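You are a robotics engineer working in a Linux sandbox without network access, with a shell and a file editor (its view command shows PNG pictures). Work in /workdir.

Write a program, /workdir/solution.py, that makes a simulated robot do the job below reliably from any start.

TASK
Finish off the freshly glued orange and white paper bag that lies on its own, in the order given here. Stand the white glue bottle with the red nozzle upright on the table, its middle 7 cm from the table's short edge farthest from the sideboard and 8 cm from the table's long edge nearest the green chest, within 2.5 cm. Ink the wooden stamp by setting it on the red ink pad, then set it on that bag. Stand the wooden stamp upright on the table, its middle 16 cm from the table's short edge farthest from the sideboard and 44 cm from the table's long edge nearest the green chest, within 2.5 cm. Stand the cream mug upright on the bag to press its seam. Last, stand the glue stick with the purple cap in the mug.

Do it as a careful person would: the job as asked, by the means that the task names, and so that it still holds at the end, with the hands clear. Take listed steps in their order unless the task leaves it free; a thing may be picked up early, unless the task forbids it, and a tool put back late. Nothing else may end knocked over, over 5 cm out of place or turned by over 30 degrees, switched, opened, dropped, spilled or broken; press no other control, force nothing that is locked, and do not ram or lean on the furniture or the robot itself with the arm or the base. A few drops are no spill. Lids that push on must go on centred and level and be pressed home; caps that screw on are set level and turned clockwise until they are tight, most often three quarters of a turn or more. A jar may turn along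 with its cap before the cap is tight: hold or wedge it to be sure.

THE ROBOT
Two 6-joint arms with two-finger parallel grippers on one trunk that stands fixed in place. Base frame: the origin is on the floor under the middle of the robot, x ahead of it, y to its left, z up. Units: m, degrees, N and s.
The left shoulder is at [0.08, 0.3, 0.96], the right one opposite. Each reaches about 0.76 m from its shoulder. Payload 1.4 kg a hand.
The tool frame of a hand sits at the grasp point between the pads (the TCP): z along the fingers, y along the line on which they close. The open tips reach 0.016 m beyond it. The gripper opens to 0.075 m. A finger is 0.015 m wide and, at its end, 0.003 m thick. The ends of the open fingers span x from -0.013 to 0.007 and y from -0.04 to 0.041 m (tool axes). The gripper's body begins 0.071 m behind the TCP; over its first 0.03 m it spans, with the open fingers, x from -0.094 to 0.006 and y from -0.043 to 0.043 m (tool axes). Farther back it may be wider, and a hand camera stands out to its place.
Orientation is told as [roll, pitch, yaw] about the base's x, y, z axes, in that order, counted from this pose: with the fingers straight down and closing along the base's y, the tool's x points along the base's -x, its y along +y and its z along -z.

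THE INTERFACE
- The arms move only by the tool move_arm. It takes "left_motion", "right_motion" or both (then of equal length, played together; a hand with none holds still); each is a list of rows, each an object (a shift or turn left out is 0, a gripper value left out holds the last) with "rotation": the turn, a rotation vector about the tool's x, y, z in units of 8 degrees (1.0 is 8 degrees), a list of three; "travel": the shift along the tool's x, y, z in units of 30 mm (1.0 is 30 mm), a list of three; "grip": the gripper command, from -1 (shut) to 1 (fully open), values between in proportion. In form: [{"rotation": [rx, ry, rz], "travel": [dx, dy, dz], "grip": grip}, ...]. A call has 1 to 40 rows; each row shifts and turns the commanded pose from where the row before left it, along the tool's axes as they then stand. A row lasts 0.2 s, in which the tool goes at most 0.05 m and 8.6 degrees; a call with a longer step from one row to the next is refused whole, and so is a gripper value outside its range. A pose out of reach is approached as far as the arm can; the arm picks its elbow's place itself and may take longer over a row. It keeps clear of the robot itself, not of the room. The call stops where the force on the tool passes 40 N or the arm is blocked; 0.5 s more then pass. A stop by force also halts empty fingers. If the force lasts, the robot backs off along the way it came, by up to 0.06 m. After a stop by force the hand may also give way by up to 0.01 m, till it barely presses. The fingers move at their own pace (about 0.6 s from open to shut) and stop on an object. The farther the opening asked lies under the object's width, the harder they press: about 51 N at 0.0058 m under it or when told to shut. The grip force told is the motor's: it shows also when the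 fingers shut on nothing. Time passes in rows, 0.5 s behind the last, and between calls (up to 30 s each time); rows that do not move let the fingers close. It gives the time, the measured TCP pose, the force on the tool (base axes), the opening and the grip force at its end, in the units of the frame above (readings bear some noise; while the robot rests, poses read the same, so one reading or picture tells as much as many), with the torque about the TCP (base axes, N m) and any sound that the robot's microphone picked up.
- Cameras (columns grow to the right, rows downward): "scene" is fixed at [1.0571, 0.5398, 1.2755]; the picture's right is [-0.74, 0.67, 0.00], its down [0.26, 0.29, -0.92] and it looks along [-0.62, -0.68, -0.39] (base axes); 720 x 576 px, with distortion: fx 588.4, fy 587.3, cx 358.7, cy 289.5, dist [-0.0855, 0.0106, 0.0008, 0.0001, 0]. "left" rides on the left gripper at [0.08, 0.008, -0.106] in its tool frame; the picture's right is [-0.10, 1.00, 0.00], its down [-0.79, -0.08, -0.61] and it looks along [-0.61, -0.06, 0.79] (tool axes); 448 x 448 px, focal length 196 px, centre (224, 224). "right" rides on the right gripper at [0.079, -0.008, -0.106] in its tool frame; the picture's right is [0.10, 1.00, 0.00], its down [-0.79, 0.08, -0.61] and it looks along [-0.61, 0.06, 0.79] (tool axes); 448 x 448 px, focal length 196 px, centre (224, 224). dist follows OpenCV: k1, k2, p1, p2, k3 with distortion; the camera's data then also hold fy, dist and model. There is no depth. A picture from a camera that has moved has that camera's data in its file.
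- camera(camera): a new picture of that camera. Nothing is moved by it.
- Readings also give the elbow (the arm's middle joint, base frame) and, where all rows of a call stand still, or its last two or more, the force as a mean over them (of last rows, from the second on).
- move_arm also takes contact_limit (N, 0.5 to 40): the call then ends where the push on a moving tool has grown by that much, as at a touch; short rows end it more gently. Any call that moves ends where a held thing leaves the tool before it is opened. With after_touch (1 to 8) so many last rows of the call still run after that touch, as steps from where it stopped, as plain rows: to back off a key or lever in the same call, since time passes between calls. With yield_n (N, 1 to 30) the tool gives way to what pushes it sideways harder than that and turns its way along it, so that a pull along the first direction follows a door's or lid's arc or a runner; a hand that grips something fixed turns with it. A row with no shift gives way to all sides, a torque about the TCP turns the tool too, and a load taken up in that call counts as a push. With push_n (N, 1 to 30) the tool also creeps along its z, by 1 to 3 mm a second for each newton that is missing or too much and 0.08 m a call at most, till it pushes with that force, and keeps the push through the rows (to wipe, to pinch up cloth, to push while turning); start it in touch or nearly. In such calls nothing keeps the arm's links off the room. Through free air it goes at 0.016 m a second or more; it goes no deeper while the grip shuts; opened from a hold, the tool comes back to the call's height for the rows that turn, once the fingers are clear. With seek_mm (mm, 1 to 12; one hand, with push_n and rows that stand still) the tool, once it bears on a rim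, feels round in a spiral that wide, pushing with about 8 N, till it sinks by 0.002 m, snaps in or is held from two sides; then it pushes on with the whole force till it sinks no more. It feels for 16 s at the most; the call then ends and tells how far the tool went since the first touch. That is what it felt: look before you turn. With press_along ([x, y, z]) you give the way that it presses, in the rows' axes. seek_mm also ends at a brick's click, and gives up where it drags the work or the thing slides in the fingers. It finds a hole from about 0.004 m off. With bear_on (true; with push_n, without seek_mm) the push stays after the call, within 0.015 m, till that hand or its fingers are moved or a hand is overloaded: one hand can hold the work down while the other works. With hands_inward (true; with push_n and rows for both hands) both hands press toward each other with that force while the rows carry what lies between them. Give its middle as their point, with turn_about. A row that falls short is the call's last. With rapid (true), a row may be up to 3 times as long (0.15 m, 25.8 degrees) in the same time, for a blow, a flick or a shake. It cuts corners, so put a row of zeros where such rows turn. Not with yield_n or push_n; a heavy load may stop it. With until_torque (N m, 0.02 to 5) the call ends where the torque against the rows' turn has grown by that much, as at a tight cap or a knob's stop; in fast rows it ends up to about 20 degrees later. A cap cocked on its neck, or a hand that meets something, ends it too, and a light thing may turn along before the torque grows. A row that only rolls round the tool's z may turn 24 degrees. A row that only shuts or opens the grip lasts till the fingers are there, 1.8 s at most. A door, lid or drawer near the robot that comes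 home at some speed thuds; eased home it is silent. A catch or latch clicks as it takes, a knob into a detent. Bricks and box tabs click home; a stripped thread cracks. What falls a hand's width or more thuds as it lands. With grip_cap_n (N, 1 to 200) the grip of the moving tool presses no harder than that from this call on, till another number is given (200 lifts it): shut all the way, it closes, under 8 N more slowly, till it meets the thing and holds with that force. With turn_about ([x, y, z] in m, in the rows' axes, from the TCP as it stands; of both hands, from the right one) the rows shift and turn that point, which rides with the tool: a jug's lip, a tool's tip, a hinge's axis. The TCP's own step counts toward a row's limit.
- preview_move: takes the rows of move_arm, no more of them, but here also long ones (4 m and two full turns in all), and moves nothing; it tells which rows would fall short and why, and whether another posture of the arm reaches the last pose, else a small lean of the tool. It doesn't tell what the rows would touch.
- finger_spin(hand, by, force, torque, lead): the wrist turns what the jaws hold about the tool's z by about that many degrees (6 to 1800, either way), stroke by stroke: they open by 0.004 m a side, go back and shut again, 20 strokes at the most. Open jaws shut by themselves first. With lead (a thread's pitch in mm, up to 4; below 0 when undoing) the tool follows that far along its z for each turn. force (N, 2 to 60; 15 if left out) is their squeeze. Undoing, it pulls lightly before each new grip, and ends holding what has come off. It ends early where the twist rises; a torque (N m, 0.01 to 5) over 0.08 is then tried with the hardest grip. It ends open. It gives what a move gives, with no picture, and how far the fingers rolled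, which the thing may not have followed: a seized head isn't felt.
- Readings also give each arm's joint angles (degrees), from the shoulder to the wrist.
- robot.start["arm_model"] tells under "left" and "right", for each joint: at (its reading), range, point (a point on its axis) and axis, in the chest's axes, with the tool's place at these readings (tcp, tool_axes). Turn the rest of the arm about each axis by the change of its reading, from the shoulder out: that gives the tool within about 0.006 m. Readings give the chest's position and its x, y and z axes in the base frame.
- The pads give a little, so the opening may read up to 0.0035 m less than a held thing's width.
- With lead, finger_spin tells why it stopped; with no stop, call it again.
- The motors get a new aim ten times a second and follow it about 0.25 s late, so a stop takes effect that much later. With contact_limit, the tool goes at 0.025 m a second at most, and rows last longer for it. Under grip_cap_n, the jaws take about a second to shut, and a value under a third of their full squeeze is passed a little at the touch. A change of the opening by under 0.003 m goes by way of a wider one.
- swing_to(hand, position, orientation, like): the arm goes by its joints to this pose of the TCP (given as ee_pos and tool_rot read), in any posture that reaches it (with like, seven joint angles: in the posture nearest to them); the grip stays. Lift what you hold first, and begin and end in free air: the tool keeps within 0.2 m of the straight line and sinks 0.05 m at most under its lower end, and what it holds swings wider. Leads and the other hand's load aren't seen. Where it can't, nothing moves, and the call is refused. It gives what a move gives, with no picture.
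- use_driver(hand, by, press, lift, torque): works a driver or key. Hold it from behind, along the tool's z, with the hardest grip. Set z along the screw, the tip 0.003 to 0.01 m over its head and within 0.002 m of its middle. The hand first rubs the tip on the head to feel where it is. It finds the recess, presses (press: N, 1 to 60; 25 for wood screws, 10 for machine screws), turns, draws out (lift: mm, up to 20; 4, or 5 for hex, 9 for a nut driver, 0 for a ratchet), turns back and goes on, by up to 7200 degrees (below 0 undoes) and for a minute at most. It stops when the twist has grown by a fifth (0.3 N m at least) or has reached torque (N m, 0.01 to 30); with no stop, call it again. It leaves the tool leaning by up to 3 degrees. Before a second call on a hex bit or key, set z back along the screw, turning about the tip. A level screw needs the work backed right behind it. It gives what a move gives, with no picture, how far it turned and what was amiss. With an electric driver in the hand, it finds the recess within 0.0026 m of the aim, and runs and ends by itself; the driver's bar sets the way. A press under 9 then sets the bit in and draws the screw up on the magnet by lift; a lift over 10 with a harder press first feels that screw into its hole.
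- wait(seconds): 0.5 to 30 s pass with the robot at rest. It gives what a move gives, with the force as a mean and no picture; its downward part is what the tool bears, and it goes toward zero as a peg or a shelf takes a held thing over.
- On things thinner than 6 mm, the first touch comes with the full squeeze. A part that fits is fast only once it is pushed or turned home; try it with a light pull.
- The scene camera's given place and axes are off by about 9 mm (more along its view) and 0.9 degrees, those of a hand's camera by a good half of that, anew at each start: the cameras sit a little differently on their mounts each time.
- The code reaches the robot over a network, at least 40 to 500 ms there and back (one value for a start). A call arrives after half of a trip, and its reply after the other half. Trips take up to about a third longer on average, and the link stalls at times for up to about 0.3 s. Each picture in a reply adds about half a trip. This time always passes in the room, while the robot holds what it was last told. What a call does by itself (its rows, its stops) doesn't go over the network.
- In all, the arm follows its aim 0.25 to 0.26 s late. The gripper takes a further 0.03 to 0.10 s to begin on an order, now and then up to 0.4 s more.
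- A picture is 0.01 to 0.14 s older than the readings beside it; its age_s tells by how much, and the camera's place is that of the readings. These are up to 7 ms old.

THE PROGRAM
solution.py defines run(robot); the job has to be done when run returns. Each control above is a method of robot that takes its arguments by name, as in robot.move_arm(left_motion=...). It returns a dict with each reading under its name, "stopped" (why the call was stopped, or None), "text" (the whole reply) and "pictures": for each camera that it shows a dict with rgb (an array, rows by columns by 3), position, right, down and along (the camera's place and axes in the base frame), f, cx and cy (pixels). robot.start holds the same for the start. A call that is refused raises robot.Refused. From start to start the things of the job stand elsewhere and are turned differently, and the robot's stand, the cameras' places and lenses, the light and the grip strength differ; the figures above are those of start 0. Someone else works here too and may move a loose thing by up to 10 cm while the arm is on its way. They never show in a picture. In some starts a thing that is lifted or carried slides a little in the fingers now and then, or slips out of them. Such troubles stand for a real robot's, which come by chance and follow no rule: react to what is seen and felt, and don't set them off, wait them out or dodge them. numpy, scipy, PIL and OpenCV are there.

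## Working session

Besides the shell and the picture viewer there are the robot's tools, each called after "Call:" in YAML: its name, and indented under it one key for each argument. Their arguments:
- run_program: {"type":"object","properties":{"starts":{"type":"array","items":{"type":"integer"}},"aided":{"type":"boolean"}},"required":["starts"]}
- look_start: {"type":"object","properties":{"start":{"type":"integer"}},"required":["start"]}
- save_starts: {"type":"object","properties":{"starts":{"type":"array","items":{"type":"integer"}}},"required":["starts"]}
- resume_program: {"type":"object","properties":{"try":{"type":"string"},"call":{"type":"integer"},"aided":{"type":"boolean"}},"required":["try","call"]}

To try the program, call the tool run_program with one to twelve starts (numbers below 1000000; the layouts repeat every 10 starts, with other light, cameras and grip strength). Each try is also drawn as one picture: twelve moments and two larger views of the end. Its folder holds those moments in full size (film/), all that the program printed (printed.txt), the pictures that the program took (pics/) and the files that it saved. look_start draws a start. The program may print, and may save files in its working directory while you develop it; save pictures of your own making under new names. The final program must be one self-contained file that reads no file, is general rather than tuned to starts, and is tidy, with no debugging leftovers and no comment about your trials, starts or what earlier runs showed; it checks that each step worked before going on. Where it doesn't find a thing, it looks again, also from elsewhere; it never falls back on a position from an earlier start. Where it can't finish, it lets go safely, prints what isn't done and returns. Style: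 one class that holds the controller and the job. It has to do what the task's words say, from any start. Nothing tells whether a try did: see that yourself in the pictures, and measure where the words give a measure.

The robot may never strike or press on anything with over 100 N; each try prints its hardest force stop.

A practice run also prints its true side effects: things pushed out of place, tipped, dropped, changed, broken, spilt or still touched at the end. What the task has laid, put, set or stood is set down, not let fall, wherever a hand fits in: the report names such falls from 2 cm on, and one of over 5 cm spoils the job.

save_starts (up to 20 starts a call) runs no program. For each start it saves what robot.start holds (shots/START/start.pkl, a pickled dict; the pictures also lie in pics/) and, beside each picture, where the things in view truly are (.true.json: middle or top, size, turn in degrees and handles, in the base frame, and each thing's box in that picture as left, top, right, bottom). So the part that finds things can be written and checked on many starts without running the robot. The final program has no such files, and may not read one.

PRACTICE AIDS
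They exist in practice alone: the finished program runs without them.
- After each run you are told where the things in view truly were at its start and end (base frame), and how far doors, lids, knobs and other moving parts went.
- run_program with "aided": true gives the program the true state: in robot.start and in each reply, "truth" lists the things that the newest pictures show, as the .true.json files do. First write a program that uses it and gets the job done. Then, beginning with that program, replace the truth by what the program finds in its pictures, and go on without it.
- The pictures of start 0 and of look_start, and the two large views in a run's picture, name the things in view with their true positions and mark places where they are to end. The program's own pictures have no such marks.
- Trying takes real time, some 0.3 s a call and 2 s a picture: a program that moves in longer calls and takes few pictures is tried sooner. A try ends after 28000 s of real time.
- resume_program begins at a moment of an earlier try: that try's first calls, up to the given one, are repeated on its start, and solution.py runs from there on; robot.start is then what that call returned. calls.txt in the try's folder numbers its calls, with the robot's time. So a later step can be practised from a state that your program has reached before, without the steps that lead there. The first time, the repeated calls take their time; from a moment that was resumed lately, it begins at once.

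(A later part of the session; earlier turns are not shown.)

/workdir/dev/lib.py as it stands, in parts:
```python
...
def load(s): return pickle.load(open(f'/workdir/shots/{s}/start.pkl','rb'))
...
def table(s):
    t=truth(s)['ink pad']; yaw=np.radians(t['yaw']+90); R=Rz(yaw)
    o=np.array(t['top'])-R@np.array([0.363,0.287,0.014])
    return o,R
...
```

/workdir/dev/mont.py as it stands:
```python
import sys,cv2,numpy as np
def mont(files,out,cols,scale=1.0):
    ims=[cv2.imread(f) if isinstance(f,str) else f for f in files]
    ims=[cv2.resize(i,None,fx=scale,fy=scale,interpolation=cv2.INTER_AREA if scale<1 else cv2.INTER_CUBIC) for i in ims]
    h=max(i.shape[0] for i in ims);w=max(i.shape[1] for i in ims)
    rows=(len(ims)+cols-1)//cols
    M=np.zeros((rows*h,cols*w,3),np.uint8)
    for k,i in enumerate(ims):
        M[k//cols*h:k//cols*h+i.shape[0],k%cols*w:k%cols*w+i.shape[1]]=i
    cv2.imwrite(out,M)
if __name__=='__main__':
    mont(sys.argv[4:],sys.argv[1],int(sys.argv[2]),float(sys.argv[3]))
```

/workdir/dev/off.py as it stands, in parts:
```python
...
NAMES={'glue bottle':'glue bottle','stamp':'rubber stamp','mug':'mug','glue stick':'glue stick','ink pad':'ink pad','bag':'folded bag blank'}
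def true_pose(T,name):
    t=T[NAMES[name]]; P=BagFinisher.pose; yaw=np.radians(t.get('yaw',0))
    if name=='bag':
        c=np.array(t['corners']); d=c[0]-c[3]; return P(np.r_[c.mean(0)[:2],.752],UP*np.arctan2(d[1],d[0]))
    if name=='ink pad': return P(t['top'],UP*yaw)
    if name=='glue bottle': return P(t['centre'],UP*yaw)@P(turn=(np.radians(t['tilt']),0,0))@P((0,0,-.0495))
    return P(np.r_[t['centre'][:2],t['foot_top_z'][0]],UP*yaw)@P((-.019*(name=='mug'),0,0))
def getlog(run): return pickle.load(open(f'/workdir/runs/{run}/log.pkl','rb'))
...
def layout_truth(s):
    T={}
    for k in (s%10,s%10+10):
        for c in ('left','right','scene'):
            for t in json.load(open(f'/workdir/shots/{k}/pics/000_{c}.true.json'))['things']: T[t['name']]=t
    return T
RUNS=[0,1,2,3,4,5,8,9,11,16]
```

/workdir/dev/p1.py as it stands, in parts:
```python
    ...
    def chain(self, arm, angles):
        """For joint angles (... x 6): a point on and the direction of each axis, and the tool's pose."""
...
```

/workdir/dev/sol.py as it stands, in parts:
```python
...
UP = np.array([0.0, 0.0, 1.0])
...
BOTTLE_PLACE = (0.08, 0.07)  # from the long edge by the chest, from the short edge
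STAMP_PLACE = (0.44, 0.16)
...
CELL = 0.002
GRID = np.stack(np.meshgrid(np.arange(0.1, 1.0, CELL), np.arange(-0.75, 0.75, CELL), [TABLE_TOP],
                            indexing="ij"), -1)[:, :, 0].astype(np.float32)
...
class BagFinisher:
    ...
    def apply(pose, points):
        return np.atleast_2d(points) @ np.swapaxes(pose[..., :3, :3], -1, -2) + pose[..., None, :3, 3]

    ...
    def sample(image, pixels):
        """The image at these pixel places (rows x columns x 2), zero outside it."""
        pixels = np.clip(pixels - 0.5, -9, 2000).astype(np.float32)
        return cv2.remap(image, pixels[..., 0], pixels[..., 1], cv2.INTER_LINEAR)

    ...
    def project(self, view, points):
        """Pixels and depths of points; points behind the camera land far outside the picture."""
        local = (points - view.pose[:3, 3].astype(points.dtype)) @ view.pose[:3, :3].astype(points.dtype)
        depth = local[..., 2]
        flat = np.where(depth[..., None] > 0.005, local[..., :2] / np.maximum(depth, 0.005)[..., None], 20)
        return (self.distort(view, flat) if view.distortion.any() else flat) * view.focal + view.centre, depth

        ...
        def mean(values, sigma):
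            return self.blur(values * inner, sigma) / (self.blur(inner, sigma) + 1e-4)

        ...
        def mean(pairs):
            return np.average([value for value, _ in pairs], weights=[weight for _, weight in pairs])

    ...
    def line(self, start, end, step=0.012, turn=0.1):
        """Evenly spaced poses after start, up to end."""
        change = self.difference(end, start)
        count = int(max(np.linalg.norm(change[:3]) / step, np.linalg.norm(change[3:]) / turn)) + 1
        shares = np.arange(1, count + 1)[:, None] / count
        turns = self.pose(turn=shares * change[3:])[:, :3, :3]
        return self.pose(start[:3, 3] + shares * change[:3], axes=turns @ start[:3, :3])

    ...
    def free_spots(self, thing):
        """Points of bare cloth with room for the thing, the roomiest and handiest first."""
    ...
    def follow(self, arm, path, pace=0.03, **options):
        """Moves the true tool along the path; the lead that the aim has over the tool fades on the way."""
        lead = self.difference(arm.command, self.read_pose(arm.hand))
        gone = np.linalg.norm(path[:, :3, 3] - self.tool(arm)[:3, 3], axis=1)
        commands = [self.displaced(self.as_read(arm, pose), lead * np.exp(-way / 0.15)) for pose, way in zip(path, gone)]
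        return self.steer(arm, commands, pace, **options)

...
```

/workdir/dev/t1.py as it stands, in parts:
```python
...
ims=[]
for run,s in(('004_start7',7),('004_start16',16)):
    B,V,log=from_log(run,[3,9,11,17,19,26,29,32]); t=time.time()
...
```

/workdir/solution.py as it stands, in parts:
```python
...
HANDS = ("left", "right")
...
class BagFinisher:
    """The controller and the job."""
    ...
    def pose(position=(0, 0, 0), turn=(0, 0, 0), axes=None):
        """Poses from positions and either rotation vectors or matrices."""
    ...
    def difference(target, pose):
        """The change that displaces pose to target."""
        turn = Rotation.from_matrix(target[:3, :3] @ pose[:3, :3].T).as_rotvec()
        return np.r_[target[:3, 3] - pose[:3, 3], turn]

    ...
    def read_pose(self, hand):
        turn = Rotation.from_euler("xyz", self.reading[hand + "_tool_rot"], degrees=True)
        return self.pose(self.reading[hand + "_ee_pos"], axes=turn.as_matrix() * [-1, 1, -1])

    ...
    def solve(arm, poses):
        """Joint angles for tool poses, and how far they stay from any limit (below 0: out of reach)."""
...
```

View /workdir/dev/a.png

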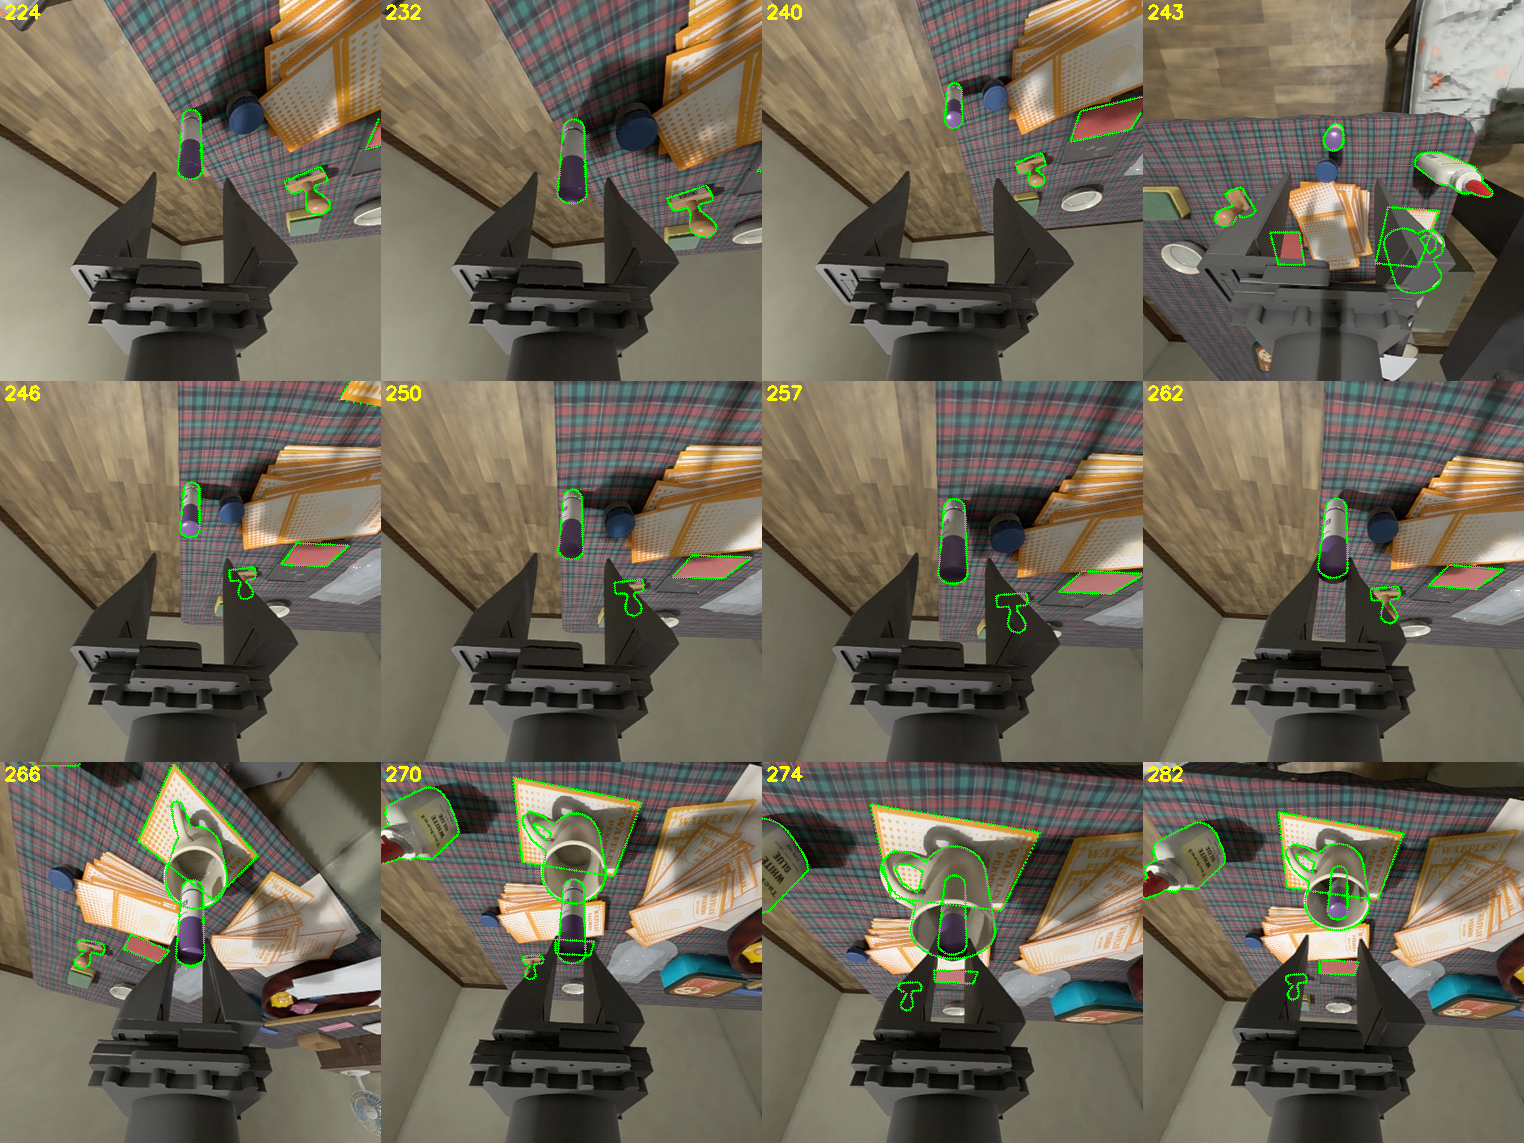

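```bash
cd /workdir; for d in runs/005_*; do echo $d $(stat -c %y $d/solution.py | cut -c12-19) $(stat -c %y $d/log.pkl | cut -c12-19) $(tail -1 $d/printed.txt); done; export OMP_NUM_THREADS=1 OPENBLAS_NUM_THREADS=1; cat > /tmp/lg.py <<'E'
import sys; sys.path.insert(0,'/workdir/dev')
from off import *
log=getlog(sys.argv[1]); B=BagFinisher(Record(start=log[0]))
print([k for k in log[22]],[k for k in log[23]])
cmd={h:B.read_pose(h) for h in HANDS}; prev=dict(cmd)
for i,e in enumerate(log):
    if e['call']!='move_arm': continue
    h='left' if 'left_motion' in e['args'] else 'right'; c0=cmd[h]
    for r in e['args'][h+'_motion']: cmd[h]=cmd[h]@B.pose(np.array(r.get('travel',[0,0,0]))*.03,np.radians(np.array(r.get('rotation',[0,0,0]))*8))
    B.reading.update(e); R=B.read_pose(h); a=B.arms[h]
    if e['stopped']: cmd[h]=R
    if int(sys.argv[2])<=i<=int(sys.argv[3]):
        print(i,h[0],len(e['args'][h+'_motion']),'dcmd',B.difference(cmd[h],c0)[:3]*1000,'moved',B.difference(R,prev[h])[:3]*1000,'lag',B.difference(cmd[h],R)[:3]*1000,'jlag',np.degrees(B.solve(a,cmd[h])[0]-B.solve(a,R)[0]),'Fz',e[h+'_force'][2])
    prev[h]=R
E
python /tmp/lg.py 006_start7 36 90;  python /tmp/lg.py 006_start7 196 215
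```

```text
runs/005_start0 16:20:33 16:21:19 calls 21 real 44
runs/005_start1 16:21:47 16:22:31 calls 21 real 43
runs/005_start11 16:21:47 16:22:33 calls 21 real 45
runs/005_start16 16:21:14 16:22:02 calls 21 real 48
runs/005_start2 16:21:11 16:21:56 calls 20 real 44
runs/005_start3 16:20:32 16:21:22 calls 21 real 48
runs/005_start4 16:20:33 16:21:20 calls 21 real 46
runs/005_start5 16:21:09 16:22:03 calls 21 real 53
runs/005_start8 16:21:10 16:22:03 calls 21 real 51
runs/005_start9 16:20:33 16:21:21 calls 21 real 47
['stopped', 't', 'left_ee_pos', 'left_tool_rot', 'left_force', 'left_ft_torque', 'left_grip_width', 'left_finger_force', 'left_joint angles', 'left_elbow', 'right_ee_pos', 'right_tool_rot', 'right_force', 'right_ft_torque', 'right_grip_width', 'right_finger_force', 'right_joint angles', 'right_elbow', "right joints allow a turn about the tool's z of", 'chest position', 'chest axes', 'truth', 'pictures', 'call', 'args', 'text'] ['stopped', 'taken', 'truth', 'pictures', 'call', 'args', 'text']
36 r 22 dcmd [-19.9   1.7  45.3] moved [-13.2   3.2  48.5] lag [0.4 1.2 3.2] jlag [-0.2  0.1 -0.   0.5 -1.2  0.2] Fz 0.6
37 r 1 dcmd [-3.9 -0.7 -1.2] moved [-1.4 -0.7 -1.7] lag [-2.2  1.2  3.7] jlag [-0.4 -0.   0.4  0.8 -1.4 -0.1] Fz -1.9
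40 r 3 dcmd [ -2.3   0.2 -24.5] moved [ -2.7  -0.1 -21.8] lag [-1.8  1.6  1. ] jlag [ 0.   0.2  0.2  0.4 -0.6 -0.4] Fz 0.6
41 r 1 dcmd [ 0.1  0.3 -1.7] moved [-1.1  0.5 -1.4] lag [-0.7  1.4  0.8] jlag [ 0.2  0.1 -0.   0.3 -0.3 -0.2] Fz -0.3
44 r 1 dcmd [ 0.8  0.1 -8.8] moved [ 0.5 -0.5 -9.3] lag [-0.4  2.   1.3] jlag [ 0.3 -0.1  0.   0.2 -0.4  0.2] Fz 0.7
45 r 2 dcmd [ 0.   0.  -5.4] moved [ 0.4  0.  -3. ] lag [-0.8  2.  -1.2] jlag [ 0.3  0.4  0.1 -0.3 -0.4  0.2] Fz 1.3
46 r 1 dcmd [ 0.   0.  -2.4] moved [ 0.1  0.5 -0.2] lag [-0.9  1.5 -3.4] jlag [ 0.3  0.6  0.2 -0.7  0.   0.2] Fz 3.2
47 r 1 dcmd [-0.   0.  -2.3] moved [ 0.3  1.3 -0.4] lag [-1.2  0.2 -5.3] jlag [ 0.2  0.6  0.2 -1.1  0.7  0.2] Fz 4.8
48 r 2 dcmd [0. 0. 0.] moved [ 0.1  0.3 -2. ] lag [-1.3 -0.1 -3.3] jlag [ 0.2  0.1  0.2 -0.5  0.9  0.2] Fz 2.7
49 r 6 dcmd [  0.3 -49.1  71.2] moved [ -0.5 -46.7  66. ] lag [-0.4 -2.5  2. ] jlag [-0.5 -0.5 -0.1  0.3  0.2 -0.5] Fz -2.3
52 r 12 dcmd [ -63.6 -214.3  146.2] moved [ -64.7 -214.7  143.6] lag [ 0.7 -2.1  4.6] jlag [-0.1 -0.6 -0.4 -0.3  0.1 -0.1] Fz -3.5
53 l 2 dcmd [0. 0. 0.] moved [0.6 1.  0.8] lag [ 1.6 -3.4  0.3] jlag [ 0.5 -0.1  0.   0.2 -0.2  0.6] Fz -1.0
54 l 17 dcmd [ 381.9 -445.4 -133.6] moved [ 383.4 -445.8 -128.4] lag [ 0.1 -3.  -5. ] jlag [ 0.4  0.9 -0.5 -0.3  0.5 -0.1] Fz 0.6
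57 l 4 dcmd [ 35.3  -1.3 -41.3] moved [ 36.3  -5.  -40.5] lag [-0.9  0.6 -5.8] jlag [-0.1  0.4  0.   0.1 -0.6 -0.6] Fz 1.4
58 l 1 dcmd [-1.   2.2 -1.9] moved [ 0.7  0.5 -0.5] lag [-2.6  2.3 -7.2] jlag [-0.1  0.2  0.7  0.1 -0.2 -0.4] Fz 0.3
59 l 1 dcmd [-1.4  1.8 -1.5] moved [-2.2  2.1 -3.8] lag [-1.8  2.  -4.9] jlag [-0.1 -0.   0.9 -0.6  0.  -0.3] Fz 0.3
60 l 1 dcmd [0.5 0.1 1.5] moved [-0.5 -0.4 -1.4] lag [-0.8  2.5 -2. ] jlag [-0.1 -0.2  0.7 -0.4  0.1 -0.1] Fz 0.1
61 l 1 dcmd [0.9 0.4 2.6] moved [0.1 0.2 0.2] lag [-0.1  2.7  0.4] jlag [-0.2 -0.3  0.7 -0.4  0.2 -0. ] Fz 0.3
62 l 1 dcmd [0.8 0.3 2.4] moved [0.5 0.5 0.6] lag [0.2 2.5 2.2] jlag [-0.2 -0.5  0.6 -0.4  0.2  0.1] Fz -1.6
65 l 3 dcmd [ 24.7   2.3 -21.8] moved [ 25.4   3.3 -12.3] lag [-0.5  1.5 -7.2] jlag [-0.1  0.9 -0.6  0.5 -0.3 -0.5] Fz 1.0
66 l 1 dcmd [-0.7 -0.4 -7.2] moved [-1.2 -0.2 -7. ] lag [-0.   1.3 -7.4] jlag [-0.1  1.1 -1.   0.7 -0.2 -0.1] Fz 1.8
67 l 1 dcmd [ 0.4 -0.2 -1.6] moved [ 0.7  0.  -1.7] lag [-0.3  1.1 -7.3] jlag [-0.1  0.8 -0.4  0.1 -0.3  0. ] Fz 0.7
70 l 2 dcmd [0. 0. 0.] moved [ 0.2 -0.3  0. ] lag [-0.5  1.4 -7.3] jlag [-0.2  0.7 -0.1  0.  -0.3  0.1] Fz 0.3
71 l 2 dcmd [-0.2 -0.2 36.6] moved [-6.7  4.2  4.6] lag [ 6.  -3.  24.6] jlag [-0.  -1.7 -0.5 -0.4 -0.1  0.1] Fz -4.0
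74 l 10 dcmd [-97.1 -91.6  25.8] moved [-92.4 -89.9  52.9] lag [ 1.3 -4.8 -2.5] jlag [ 0.3  1.1 -1.4  0.1 -0.3 -0.4] Fz -1.3
75 l 2 dcmd [-0.9 -2.8 -9.6] moved [  0.4  -2.7 -10.2] lag [ 0.1 -4.8 -1.9] jlag [ 0.3  0.7 -0.6 -0.4 -0.4 -0.2] Fz -0.3
78 l 3 dcmd [ -3.6  -0.3 -25.4] moved [ -2.2  -2.3 -22.5] lag [-1.3 -2.8 -4.8] jlag [ 0.2  0.8 -0.5 -0.  -0.6 -0.4] Fz 1.2
79 l 1 dcmd [-1.2  1.  -2.5] moved [-1.6  0.5 -2.3] lag [-0.9 -2.3 -5. ] jlag [ 0.1  0.8 -0.4 -0.3 -0.7 -0.2] Fz 0.9
82 l 1 dcmd [ 0.5  0.6 -9.1] moved [-0.1 -0.6 -9.4] lag [-0.4 -1.1 -4.7] jlag [ 0.   0.7 -0.3 -0.2 -0.3 -0.1] Fz 1.2
83 l 2 dcmd [-0.  0. -6.] moved [ 0.8  0.1 -2.8] lag [-1.2 -1.2 -7.9] jlag [ 0.1  0.9  0.1 -0.7 -0.1  0.1] Fz 2.0
84 l 1 dcmd [ 0.   0.  -3.2] moved [ 1.5 -0.8 -0.1] lag [ -2.7  -0.4 -11.1] jlag [ 0.1  1.1  0.1 -0.4 -0.2 -0. ] Fz 3.0
85 l 1 dcmd [ 0.  0. -3.] moved [1.  0.1 0.3] lag [ -3.7  -0.5 -14.4] jlag [ 0.1  1.4  0.1 -0.3 -0.2  0. ] Fz 2.6
86 l 2 dcmd [0. 0. 0.] moved [-1.2 -0.6 -5.5] lag [-2.5  0.1 -8.9] jlag [ 0.1  0.7  0.3 -0.3 -0.   0.1] Fz 1.7
87 l 6 dcmd [-18.3  57.5  63. ] moved [-19.2  58.   45.5] lag [-1.6 -0.4  8.5] jlag [ 0.1 -1.3  0.6  0.1 -0.1 -0.2] Fz -1.2
90 l 17 dcmd [-313.7  478.5  139.7] moved [-315.8  475.2  149.8] lag [ 0.6  2.9 -1.6] jlag [-0.2  0.7 -0.3 -0.2  0.3  0.4] Fz -4.7
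['stopped', 't', 'left_ee_pos', 'left_tool_rot', 'left_force', 'left_ft_torque', 'left_grip_width', 'left_finger_force', 'left_joint angles', 'left_elbow', 'right_ee_pos', 'right_tool_rot', 'right_force', 'right_ft_torque', 'right_grip_width', 'right_finger_force', 'right_joint angles', 'right_elbow', "right joints allow a turn about the tool's z of", 'chest position', 'chest axes', 'truth', 'pictures', 'call', 'args', 'text'] ['stopped', 'taken', 'truth', 'pictures', 'call', 'args', 'text']
196 r 20 dcmd [-332.3  249.    10.2] moved [-323.2  239.4   30.6] lag [1.1 8.3 5.1] jlag [ 0.3  0.2 -0.5 -1.  -2.   0.3] Fz -1.2
197 r 1 dcmd [0.2 6.8 2.7] moved [-1.7  5.4  0.3] lag [3.  9.6 7.5] jlag [ 0.2  0.3 -1.  -1.  -2.2  0.7] Fz -2.9
198 r 1 dcmd [1.6 2.4 2.5] moved [-1.   1.7  0.5] lag [ 5.6 10.3  9.5] jlag [ 0.2  0.3 -1.4 -1.2 -2.1  1. ] Fz -1.5
199 r 1 dcmd [2.5 1.  2.1] moved [2.8 1.7 1.1] lag [ 5.2  9.7 10.6] jlag [ 0.1  0.1 -1.4 -1.  -2.1  1.1] Fz -3.5
202 r 3 dcmd [ -0.8   1.1 -26.4] moved [ -0.1   1.6 -24.2] lag [4.6 9.2 8.4] jlag [ 0.1  0.3 -1.2 -0.9 -2.3  0.6] Fz -2.0
205 r 1 dcmd [ 0.5 -0.6 -9.2] moved [ 2.8  3.5 -6.5] lag [2.2 5.1 5.6] jlag [-0.3  0.3 -0.8 -0.4 -2.2  0.6] Fz -0.9
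206 r 1 dcmd [-1.6 -2.9 -1.8] moved [-1.1 -1.5 -1.2] lag [1.7 3.8 5. ] jlag [-0.5  0.3 -0.6 -0.4 -2.3  0.6] Fz -0.9
207 r 1 dcmd [-0.7 -1.7 -0.9] moved [ 0.2 -0.3  0.3] lag [0.8 2.4 3.8] jlag [-0.6  0.3 -0.4 -0.2 -2.3  0.5] Fz -0.3
208 r 1 dcmd [-0.9 -1.4 -1.1] moved [ 0.3 -1.3 -0.2] lag [-0.4  2.3  2.9] jlag [-0.4  0.2 -0.2 -0.2 -2.   0.5] Fz -1.3
209 r 1 dcmd [-1.2 -0.4 -0.9] moved [ 0.  -0.2  0. ] lag [-1.6  2.1  2. ] jlag [-0.3  0.2 -0.1 -0.1 -1.7  0.6] Fz 0.0
210 r 1 dcmd [-1.2 -0.2 -0.9] moved [-0.1  0.7 -0.2] lag [-2.6  1.2  1.3] jlag [-0.2  0.2 -0.3  0.6 -1.3  0.4] Fz 1.3
211 r 2 dcmd [ 0. -0. -6.] moved [ 0.4  0.  -0.1] lag [-3.   1.2 -4.6] jlag [-0.1  0.9  0.3 -0.7 -1.2  0.6] Fz 2.3
212 r 2 dcmd [ 0.  0. -6.] moved [1.  1.1 0. ] lag [ -4.    0.1 -10.6] jlag [ 0.1  1.5  0.7 -1.4 -0.4  0.6] Fz 5.2
213 r 2 dcmd [ 0.  0. -6.] moved [ 1.3  1.9 -0.1] lag [ -5.3  -1.8 -16.5] jlag [ 0.1  2.1  0.9 -1.4  0.1 -0.3] Fz 7.2
214 r 2 dcmd [0. 0. 0.] moved [-0.9  1.  -4.3] lag [ -4.4  -2.8 -12.2] jlag [ 0.   1.5  0.5 -0.3  0.4 -0.3] Fz 4.1
215 r 6 dcmd [  0.6 -50.   73.5] moved [ -8.3 -53.6  53.8] lag [4.5 0.8 7.5] jlag [-0.4 -0.3 -1.   0.6 -0.9 -0.5] Fz -3.0
```

```bash
cd /workdir; export OMP_NUM_THREADS=1 OPENBLAS_NUM_THREADS=1; cat > /tmp/lg2.py <<'E'
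import sys; sys.path.insert(0,'/workdir/dev')
from off import *
import glob
def torque(B,a,q):
    points,directions,_=B.chain(a,q)
    masses=[(1.4,points[1:3].mean(0)),(1.0,points[2:4].mean(0)),(0.8,points[4]),(0.8,points[4]+0.07*directions[5])]
    return np.array([0]+[sum(np.cross(p-points[j],-9.8*m*UP)@directions[j] for m,p in masses[j-1:]) for j in range(1,5)]+[0])
D=[]
for ri,run in enumerate(sys.argv[1:]):
    log=getlog(run); B=BagFinisher(Record(start=log[0]))
    cmd={h:B.read_pose(h) for h in HANDS}; prev=dict(cmd)
    for i,e in enumerate(log):
        if e['call']!='move_arm': continue
        h='left' if 'left_motion' in e['args'] else 'right'; a=B.arms[h]; Q=[B.solve(a,cmd[h])[0]]
        for r in e['args'][h+'_motion']:
            cmd[h]=cmd[h]@B.pose(np.array(r.get('travel',[0,0,0]))*.03,np.radians(np.array(r.get('rotation',[0,0,0]))*8)); Q.append(B.solve(a,cmd[h])[0])
        B.reading.update(e); R=B.read_pose(h)
        if e['stopped']: cmd[h]=R
        else:
            q=B.solve(a,R)[0]; Q=np.degrees(Q)
            D.append(dict(run=ri,i=i,h=h,lag=Q[-1]-np.degrees(q),moved=np.degrees(q-B.solve(a,prev[h])[0]),last=Q[-1]-Q[max(0,len(Q)-4)],tau=torque(B,a,q),grip=e[h+'_finger_force'],w=e[h+'_grip_width']))
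        prev[h]=R
im=np.full((2*300,6*250,3),255,np.uint8)
for j in range(6):
    for d in D:
        if d['grip']>5: continue
        col=(0,0,255) if d['h']=='left' else (255,0,0)
        s=np.sign(d['last'][j])*min(abs(d['last'][j]),abs(d['moved'][j]))
        cv2.circle(im,(int(j*250+125+np.sign(s)*np.sqrt(min(abs(s),15))*30),int(150-d['lag'][j]*60)),2,col,-1)
        if abs(s)>1: cv2.circle(im,(int(j*250+125+d['tau'][j]*(8 if j<3 else 40)),int(450-d['lag'][j]*60)),2,(0,150,0) if s>0 else (200,0,200),-1)
    for y in (150,450):
        for k in (-1,0,1): cv2.line(im,(j*250+5,y+60*k),(j*250+245,y+60*k),(0,0,0) if k==0 else (190,190,190))
    cv2.line(im,(j*250+125,0),(j*250+125,600),(190,190,190))
cv2.imwrite('/workdir/dev/b.png',im)
E
python /tmp/lg2.py 006_start7 005_start0 005_start1 005_start2 005_start3 005_start4 005_start5 005_start8 005_start9 005_start11 005_start16
```

```text
(no output)
```

View /workdir/dev/b.png

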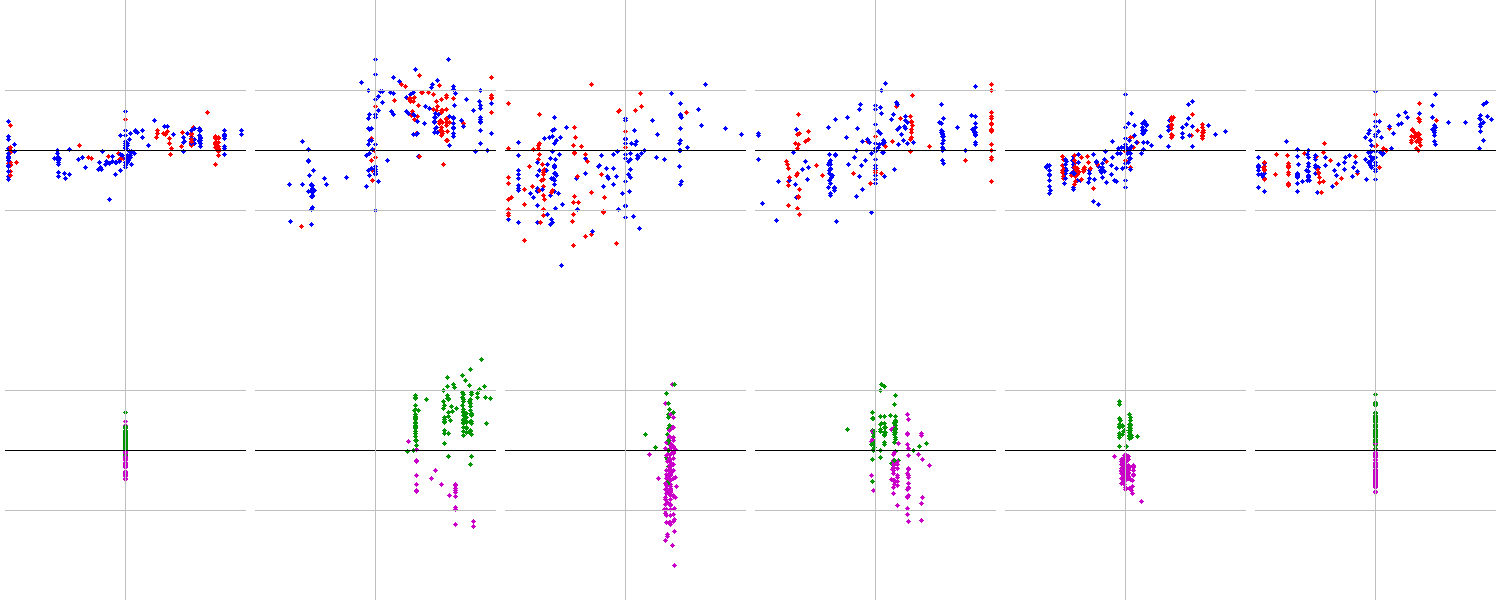

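```bash
cd /workdir; export OMP_NUM_THREADS=1 OPENBLAS_NUM_THREADS=1; python - <<'E'
import sys; sys.path.insert(0,'/workdir/dev')
from off import *
np.set_printoptions(precision=4)
log=getlog('006_start7'); N=log[0]['notes']
for i in (0,283):
    for t in log[i]['truth']:
        if t['name'] in('folded bag blank','mug','ink pad','glue stick','rubber stamp'): print(i,{k:v for k,v in t.items() if 'box' not in k})
for n in N:
    if n['name']=='put': print(n['n'],n['poses']['bag'][:3,3],n['poses']['mug'][:3,3],n['poses']['ink pad'][:3,3],n['table'][:3,3])
print(log[237]['text'])
print(sorted({t['name'] for e in log if 'truth' in e for t in e['truth']}))
E
ls runs/006_start7/film; cat dev/fake.py dev/t7.py
```

```text
0 {'name': 'rubber stamp', 'centre': [0.704, 0.064, 0.789], 'size': [0.062, 0.032, 0.078], 'yaw': 0.0, 'tilt': 0, 'foot_top_z': [0.75, 0.828], 'handles': [[0.704, 0.064, 0.811]]}
0 {'name': 'ink pad', 'top': [0.603, -0.023, 0.764], 'size': [0.096, 0.058], 'yaw': -90.0}
0 {'name': 'folded bag blank', 'centre': [0.329, -0.047, 0.751], 'corners': [[0.387, 0.035, 0.75], [0.284, 0.038, 0.75], [0.28, -0.125, 0.75], [0.383, -0.128, 0.75]], 'top_z': 0.752, 'own_corners': [[0.298, 0.037, 0.751], [0.295, -0.112, 0.751], [0.28, -0.125, 0.751], [0.284, 0.038, 0.751]], 'lies_open': 0.49}
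0 {'name': 'mug', 'centre': [0.689, -0.252, 0.797], 'size': [0.116, 0.078, 0.095], 'yaw': 162.0, 'tilt': 0, 'foot_top_z': [0.75, 0.845], 'handles': [[0.638, -0.235, 0.805]]}
0 {'name': 'glue stick', 'centre': [0.49, -0.283, 0.798], 'size': [0.025, 0.024, 0.097], 'yaw': -23.0, 'tilt': 0, 'foot_top_z': [0.75, 0.847]}
283 {'name': 'rubber stamp', 'centre': [0.685, -0.148, 0.789], 'size': [0.062, 0.032, 0.078], 'yaw': -76.0, 'tilt': 0, 'foot_top_z': [0.75, 0.828], 'handles': [[0.685, -0.148, 0.811]]}
283 {'name': 'ink pad', 'top': [0.603, -0.022, 0.764], 'size': [0.096, 0.058], 'yaw': -90.0}
283 {'name': 'folded bag blank', 'centre': [0.33, -0.047, 0.75], 'corners': [[0.391, 0.032, 0.751], [0.289, 0.039, 0.75], [0.277, -0.123, 0.75], [0.38, -0.13, 0.751]], 'top_z': 0.752, 'own_corners': [[0.303, 0.038, 0.751], [0.293, -0.11, 0.751], [0.277, -0.123, 0.751], [0.289, 0.039, 0.751]], 'lies_open': 0.5}
283 {'name': 'mug', 'centre': [0.332, -0.058, 0.798], 'size': [0.116, 0.078, 0.095], 'yaw': -126.0, 'tilt': 0, 'foot_top_z': [0.75, 0.846], 'handles': [[0.301, -0.101, 0.806]]}
283 {'name': 'glue stick', 'centre': [0.345, -0.04, 0.806], 'size': [0.025, 0.024, 0.097], 'yaw': -27.0, 'tilt': 0, 'foot_top_z': [0.757, 0.854]}
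52 [ 0.3312 -0.0428  0.7518] [ 0.7082 -0.2497  0.7526] [ 0.6009 -0.0168  0.7638] [ 0.239 -0.3    0.75 ]
90 [ 0.3323 -0.0426  0.7523] [ 0.7082 -0.2488  0.7527] [ 0.6012 -0.0172  0.7643] [ 0.239 -0.3    0.75 ]
132 [ 0.3304 -0.0428  0.7519] [ 0.7089 -0.2494  0.7532] [ 0.6011 -0.0171  0.764 ] [ 0.239 -0.3    0.75 ]
173 [ 0.3312 -0.0421  0.7519] [ 0.7069 -0.2501  0.752 ] [ 0.6004 -0.0144  0.7639] [ 0.239 -0.3    0.75 ]
218 [ 0.3314 -0.0431  0.7517] [ 0.34   -0.04    0.7527] [ 0.6014 -0.0173  0.7643] [ 0.239 -0.3    0.75 ]
284 [ 0.331  -0.0433  0.7519] [ 0.3398 -0.0402  0.7532] [ 0.601  -0.0172  0.7641] [ 0.239 -0.3    0.75 ]
t: 406.6
left_ee_pos: [0.2667, 0.501, 1.0268]
left_tool_rot: [1.8, -20.1, 37.9]
left_force: [0.8, -0.5, -0.3]
left_ft_torque: [0.0, 0.0, -0.04]
left_grip_width: 0.0622
left_finger_force: 0.0
left_joint angles: [-43.5, -4.7, 0.0, 98.4, 66.2, 89.8, -5.3]
left_elbow: [0.0591, 0.2993, 1.223]
right_ee_po
['balm jar', 'cake pack', 'clear plastic bag', 'cracker pack', 'drink sachet', 'folded bag blank', 'glue bottle', 'glue cap', 'glue nozzle', 'glue stick', 'ink pad', 'jar lid', 'mug', 'plain paper slip', 'plain sheet', 'pressed-flat bag blank', 'pressed-flat waffle bag', 'printed sheet', 'rubber stamp', 'second bag of the finished pile', 'sponge', 'top bag of the finished pile', 'top blank of the fanned pile', 'tub lid', 'wafer pack', 'water dish', 'wooden bowl']
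00_0s.png
01_72s.png
02_101s.png
03_146s.png
04_196s.png
05_253s.png
06_300s.png
07_347s.png
08_398s.png
09_444s.png
10_468s.png
11_497s.png
from off import *
class Fake:
    """kinematic stand-in: tool follows the command exactly"""
    Refused=Exception
    def __init__(s,start):
        s.start=start; s.r=dict(start); s.B=BagFinisher(Record(start=start)); s.P={h:s.B.read_pose(h) for h in HANDS}; s.n=0; s.trace=[]
    def move_arm(s,**kw):
        for h in HANDS:
            rows=kw.get(h+'_motion',[]); assert len(rows)<=40
            for row in rows:
                t=np.array(row.get('travel',[0,0,0]))*.03; r=np.radians(row.get('rotation',[0,0,0]))*8
                assert np.linalg.norm(t)<=.05 and np.linalg.norm(r)<=np.radians(8.6),(t,r)
                s.P[h]=s.P[h]@s.B.pose(t,r); s.n+=1; s.trace.append((h,s.P[h],s.B.solve(s.B.arms[h],s.P[h])[1]))
                if 'grip' in row: s.r[h+'_grip_width']=.0375*(row['grip']+1)
            s.r[h+'_ee_pos']=s.P[h][:3,3]; s.r[h+'_tool_rot']=Rotation.from_matrix(s.P[h][:3,:3]*[-1,1,-1]).as_euler('xyz',degrees=True)
        s.r['stopped']=None
        return dict(s.r)
    def camera(s,camera):
        if camera in HANDS: print(camera,s.n,(s.r[camera+'_ee_pos']*100),s.r[camera+'_tool_rot'])
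        return {'pictures':{camera:s.start['pictures'][camera]}}
if __name__=='__main__':
    for st in (0,2):
        F=Fake(load(st)); t=time.time(); run(F); print(time.time()-t,min(x[2] for x in F.trace),min(x[1][2,3] for x in F.trace)*100)
from off import *
import multiprocessing as mp
cv2.setNumThreads(1)
def desc(B,arm,P):
    z=P[:3,2]; q,sl=B.solve(arm,P); return f'lean{np.degrees(np.arccos(-z[2])):.0f}@{np.degrees(np.arctan2(z[1],z[0])):.0f} j6={np.degrees(q[5]):.0f} sl{sl:.2f}'
def job(s):
    B,V=pickle.load(open(f'/tmp/found{s}.pkl','rb')); new=B.build_things()
    for n in new: new[n].pose=B.things[n].pose
    B.things=T=new; out=f'== {s}'
    for n,aim in (('glue bottle',lambda t:B.on_the_table(t,BOTTLE_PLACE)),('stamp',B.on_the_pad),('stamp',B.on_the_bag),('stamp',lambda t:B.on_the_table(t,STAMP_PLACE)),('mug',B.on_the_bag),('glue stick',B.in_the_mug)):
        th=T[n]
        for _ in range(4):
            t=time.time()
            try: p=B.plan_next(th,lambda:aim(th))
            except RuntimeError as e: out+=f'\n {n} FAIL picks {len(B.picks(th))} t{time.time()-t:.0f}'; th.pose=aim(th).poses[0]; break
            m=p.thing
            if p.cost>2.6 or p.aside or time.time()-t>9: out+=f'\n {m.name[-5:]} {p.arm.hand[0]} c{p.cost:.1f} h{p.grasp[2,3]*1000:.0f} '+desc(B,p.arm,m.pose@p.grasp)+' > '+desc(B,p.arm,p.placing.pose@p.grasp)+f' t{time.time()-t:.0f}'+(f' ASIDE {p.aside.point*100}' if p.aside else '')
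            m.pose=p.placing.pose
            if not p.aside: break
    return out
if __name__=='__main__':
    with mp.Pool(2) as p:
        for o in p.imap(job,[int(a) for a in sys.argv[1:]] or RUNS): print(o,flush=True)
```

```bash
cd /workdir; ls start0/pics . ; python - <<'E'
import json,glob
for f in sorted(glob.glob('shots/[07]/pics/000_scene.true.json')):
    d=json.load(open(f)); print(f,{k:(v if k!='things' else len(v)) for k,v in d.items()})
    for t in d['things']:
        if 'goal' in t['name'] or 'bag blank' in t['name']: print({k:v for k,v in t.items() if 'box' not in k})
E
python - <<'E'
import cv2
a=cv2.imread('/workdir/start0/pics/000_left.png'); b=cv2.imread('/workdir/start0/pics/000_scene.png'); print(a.shape,b.shape)
cv2.imwrite('/workdir/dev/b.png',cv2.resize(b[180:480],None,fx=2,fy=2,interpolation=cv2.INTER_CUBIC))
E
```

```text
.:
dev
pics
runs
shots
solution.py
start0

start0/pics:
000_left.json
000_left.png
000_right.json
000_right.png
000_scene.json
000_scene.png
shots/0/pics/000_scene.true.json {'time_s': 0.0, 'things': 16}
{'name': 'folded bag blank', 'centre': [0.379, -0.047, 0.751], 'corners': [[0.437, 0.035, 0.75], [0.334, 0.038, 0.75], [0.33, -0.125, 0.75], [0.433, -0.128, 0.75]], 'top_z': 0.752, 'own_corners': [[0.348, 0.037, 0.751], [0.345, -0.112, 0.751], [0.33, -0.125, 0.751], [0.334, 0.038, 0.751]], 'lies_open': 0.49}
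{'name': 'pressed-flat bag blank', 'centre': [0.422, 0.299, 0.754], 'corners': [[0.517, 0.281, 0.754], [0.398, 0.392, 0.754], [0.328, 0.317, 0.754], [0.447, 0.206, 0.754]], 'top_z': 0.754, 'own_corners': [[0.517, 0.281, 0.754], [0.398, 0.392, 0.754], [0.328, 0.317, 0.754], [0.447, 0.206, 0.754]], 'lies_open': 1.0}
shots/7/pics/000_scene.true.json {'time_s': 0.0, 'things': 16}
{'name': 'folded bag blank', 'centre': [0.329, -0.047, 0.751], 'corners': [[0.387, 0.035, 0.75], [0.284, 0.038, 0.75], [0.28, -0.125, 0.75], [0.383, -0.128, 0.75]], 'top_z': 0.752, 'own_corners': [[0.298, 0.037, 0.751], [0.295, -0.112, 0.751], [0.28, -0.125, 0.751], [0.284, 0.038, 0.751]], 'lies_open': 0.49}
{'name': 'pressed-flat bag blank', 'centre': [0.372, 0.299, 0.754], 'corners': [[0.467, 0.281, 0.754], [0.348, 0.393, 0.754], [0.277, 0.317, 0.754], [0.397, 0.206, 0.754]], 'top_z': 0.754, 'own_corners': [[0.467, 0.281, 0.754], [0.348, 0.393, 0.754], [0.277, 0.317, 0.754], [0.397, 0.206, 0.754]], 'lies_open': 1.0}
{'name': 'pressed-flat bag blank', 'centre': [0.42, 0.206, 0.761], 'corners': [[0.516, 0.2, 0.757], [0.385, 0.296, 0.758], [0.324, 0.213, 0.763], [0.455, 0.117, 0.762]], 'top_z': 0.764, 'own_corners': [[0.324, 0.213, 0.763], [0.455, 0.117, 0.762], [0.516, 0.2, 0.757], [0.385, 0.296, 0.758]], 'lies_open': 1.0}
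(448, 448, 3) (576, 720, 3)
```

View /workdir/dev/b.png

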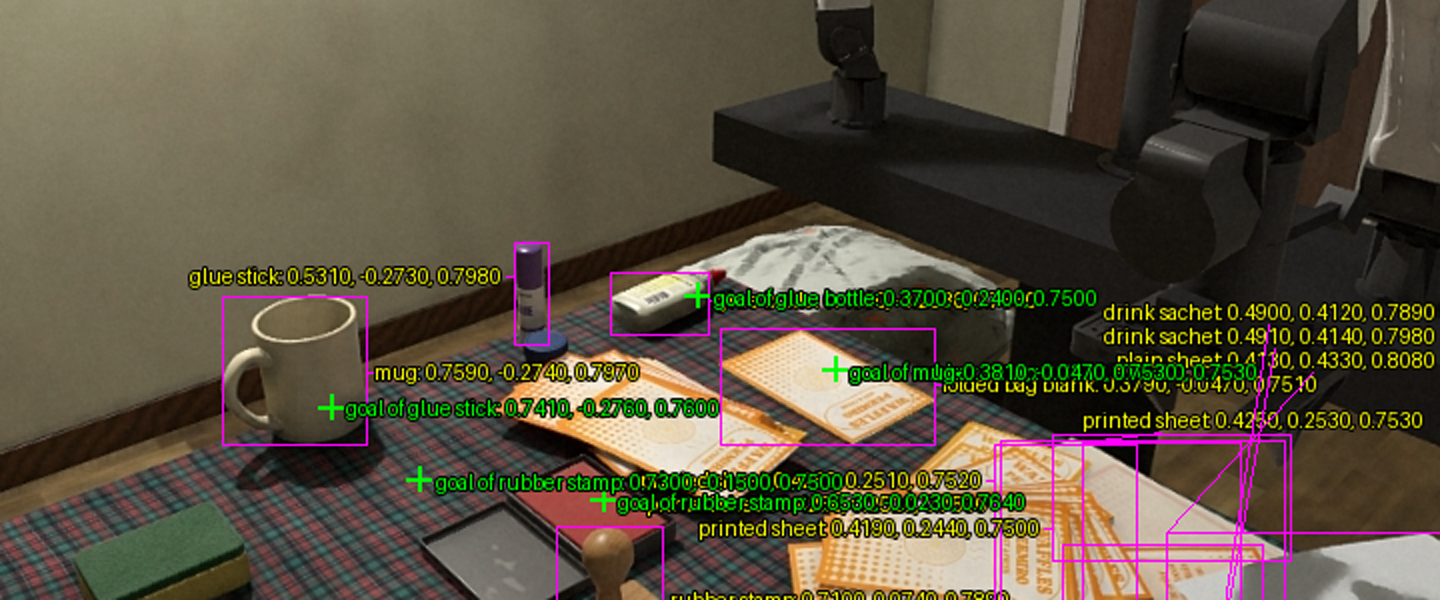

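```bash
cd /workdir; export OMP_NUM_THREADS=1 OPENBLAS_NUM_THREADS=1
ls /tmp/found*.pkl | wc -l; python - <<'E'
import sys; sys.path.insert(0,'/workdir/dev')
from off import *
for r in ('004_start7','004_start16'):
    for e in getlog(r):
        t=e.get('text') or ''
        if e.get('stopped') or 'reach' in t or 'short' in t:
            print(r,e.get('stopped'),'|',[l for l in t.split('\n') if 'reach' in l or 'short' in l or 'command' in l][:2])
for s in RUNS:
    B,V=pickle.load(open(f'/tmp/found{s}.pkl','rb')); T=layout_truth(s)
    E=[];P=[]
    for n,t in B.things.items():
        if NAMES[n] in T:
            tp=true_pose(T,n); c=np.array([0,0,.0495*(n=='glue bottle')]); E.append(B.apply(t.pose,c)[0,:2]); P.append(B.apply(tp,c)[0,:2])
    E=np.array(E);P=np.array(P); e=E[:,0]+1j*E[:,1]; p=P[:,0]+1j*P[:,1]
    k=np.polyfit(e,p,1); tb=table(s); 
    C={0:(.29,-.31,0),1:(.459,-.049,45),2:(.24,-.26,0),3:(.24,-.36,0),4:(.29,-.36,0),5:(.24,-.26,0),6:(.24,-.31,0),7:(.24,-.31,0),9:(.24,-.31,0),8:(.19,-.31,0)}[s%10]
    TT=B.pose((C[0],C[1],.75),UP*np.radians(C[2])); out=[]
    for pl in (BOTTLE_PLACE,STAMP_PLACE):
        g=B.apply(B.table,np.array([*pl,0]))[0]; g=np.polyval(k,g[0]+1j*g[1]); out.append((B.apply(np.linalg.inv(TT),np.array([g.real,g.imag,.75]))[0,:2]-pl)*1000)
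    print(s,*out,'scale',round(abs(k[0]),3),'rot',round(np.degrees(np.angle(k[0])),2),'res',np.abs(np.polyval(k,e)-p)*1000)
ims=[]
for s in (8,1):
    B,V=pickle.load(open(f'/tmp/found{s}.pkl','rb'))
    acc=0;w=0
    for v in V:
        px,d=B.project(v,GRID); f=B.sample(v.free,px)/np.maximum(d,.1)**4*(v.arm is not None); acc=acc+B.sample(v.rgb,px)*f[...,None]; w=w+f
    im=np.uint8(255*(acc/(w[...,None]+1e-6)/255)**.7)[...,::-1].copy()
    im[cv2.morphologyEx(np.uint8(B.cloth),cv2.MORPH_GRADIENT,np.ones((2,2)))>0]=(0,255,0)
    for i,sp in enumerate(B.free_spots(B.things['glue stick'])): c=((sp-GRID[0,0])/CELL).astype(int); cv2.circle(im,(c[1],c[0]),6,(0,255,255),1); cv2.putText(im,str(i),(c[1]+6,c[0]),0,.5,(0,255,255))
    ims.append(im[:,100:700])
cv2.imwrite('/workdir/dev/b.png',cv2.resize(np.hstack(ims),None,fx=1.25,fy=1.25))
E
```

```text
10
0 [ 4.4 -0.8] [3.3 3.1] scale 1.0 rot 0.62 res [0.5 0.6 0.5 0.1 0.5 0.4]
1 [3.2 0.9] [2.1 4.4] scale 0.999 rot 0.46 res [0.9 0.3 0.5 0.9 0.6 0.4]
2 [3.3 7.5] [3.1 8.1] scale 1.0 rot 0.1 res [1.5 0.9 0.9 0.5 0.7 0.7]
3 [4.9 2.4] [5.9 4.4] scale 1.004 rot 0.27 res [0.4 0.7 0.5 1.3 0.6 0.5]
4 [2.7 1.5] [3.1 3.2] scale 1.002 rot 1.23 res [0.3 0.3 0.3 0.6 0.6 0.6]
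5 [3.8 0.8] [4.1 5.5] scale 1.004 rot 0.68 res [0.6 0.4 0.5 1.1 0.7 0.3]
8 [ 2.3 -1.9] [ 1.4 -0.1] scale 0.999 rot -0.99 res [0.4 0.3 0.4 0.7 0.3 0.3]
9 [ 1.8 -0.9] [ 2.  -0.1] scale 1.001 rot 0.12 res [0.9 0.3 0.2 0.3 0.6 0.7]
11 [2.3 0.6] [1.5 4.1] scale 1.0 rot 0.56 res [0.8 0.2 0.4 0.6 0.3 0.5]
16 [1.9 1.2] [ 0.8 -0.4] scale 0.996 rot -0.21 res [0.3 0.8 0.7 1.  0.3 0.5]
```

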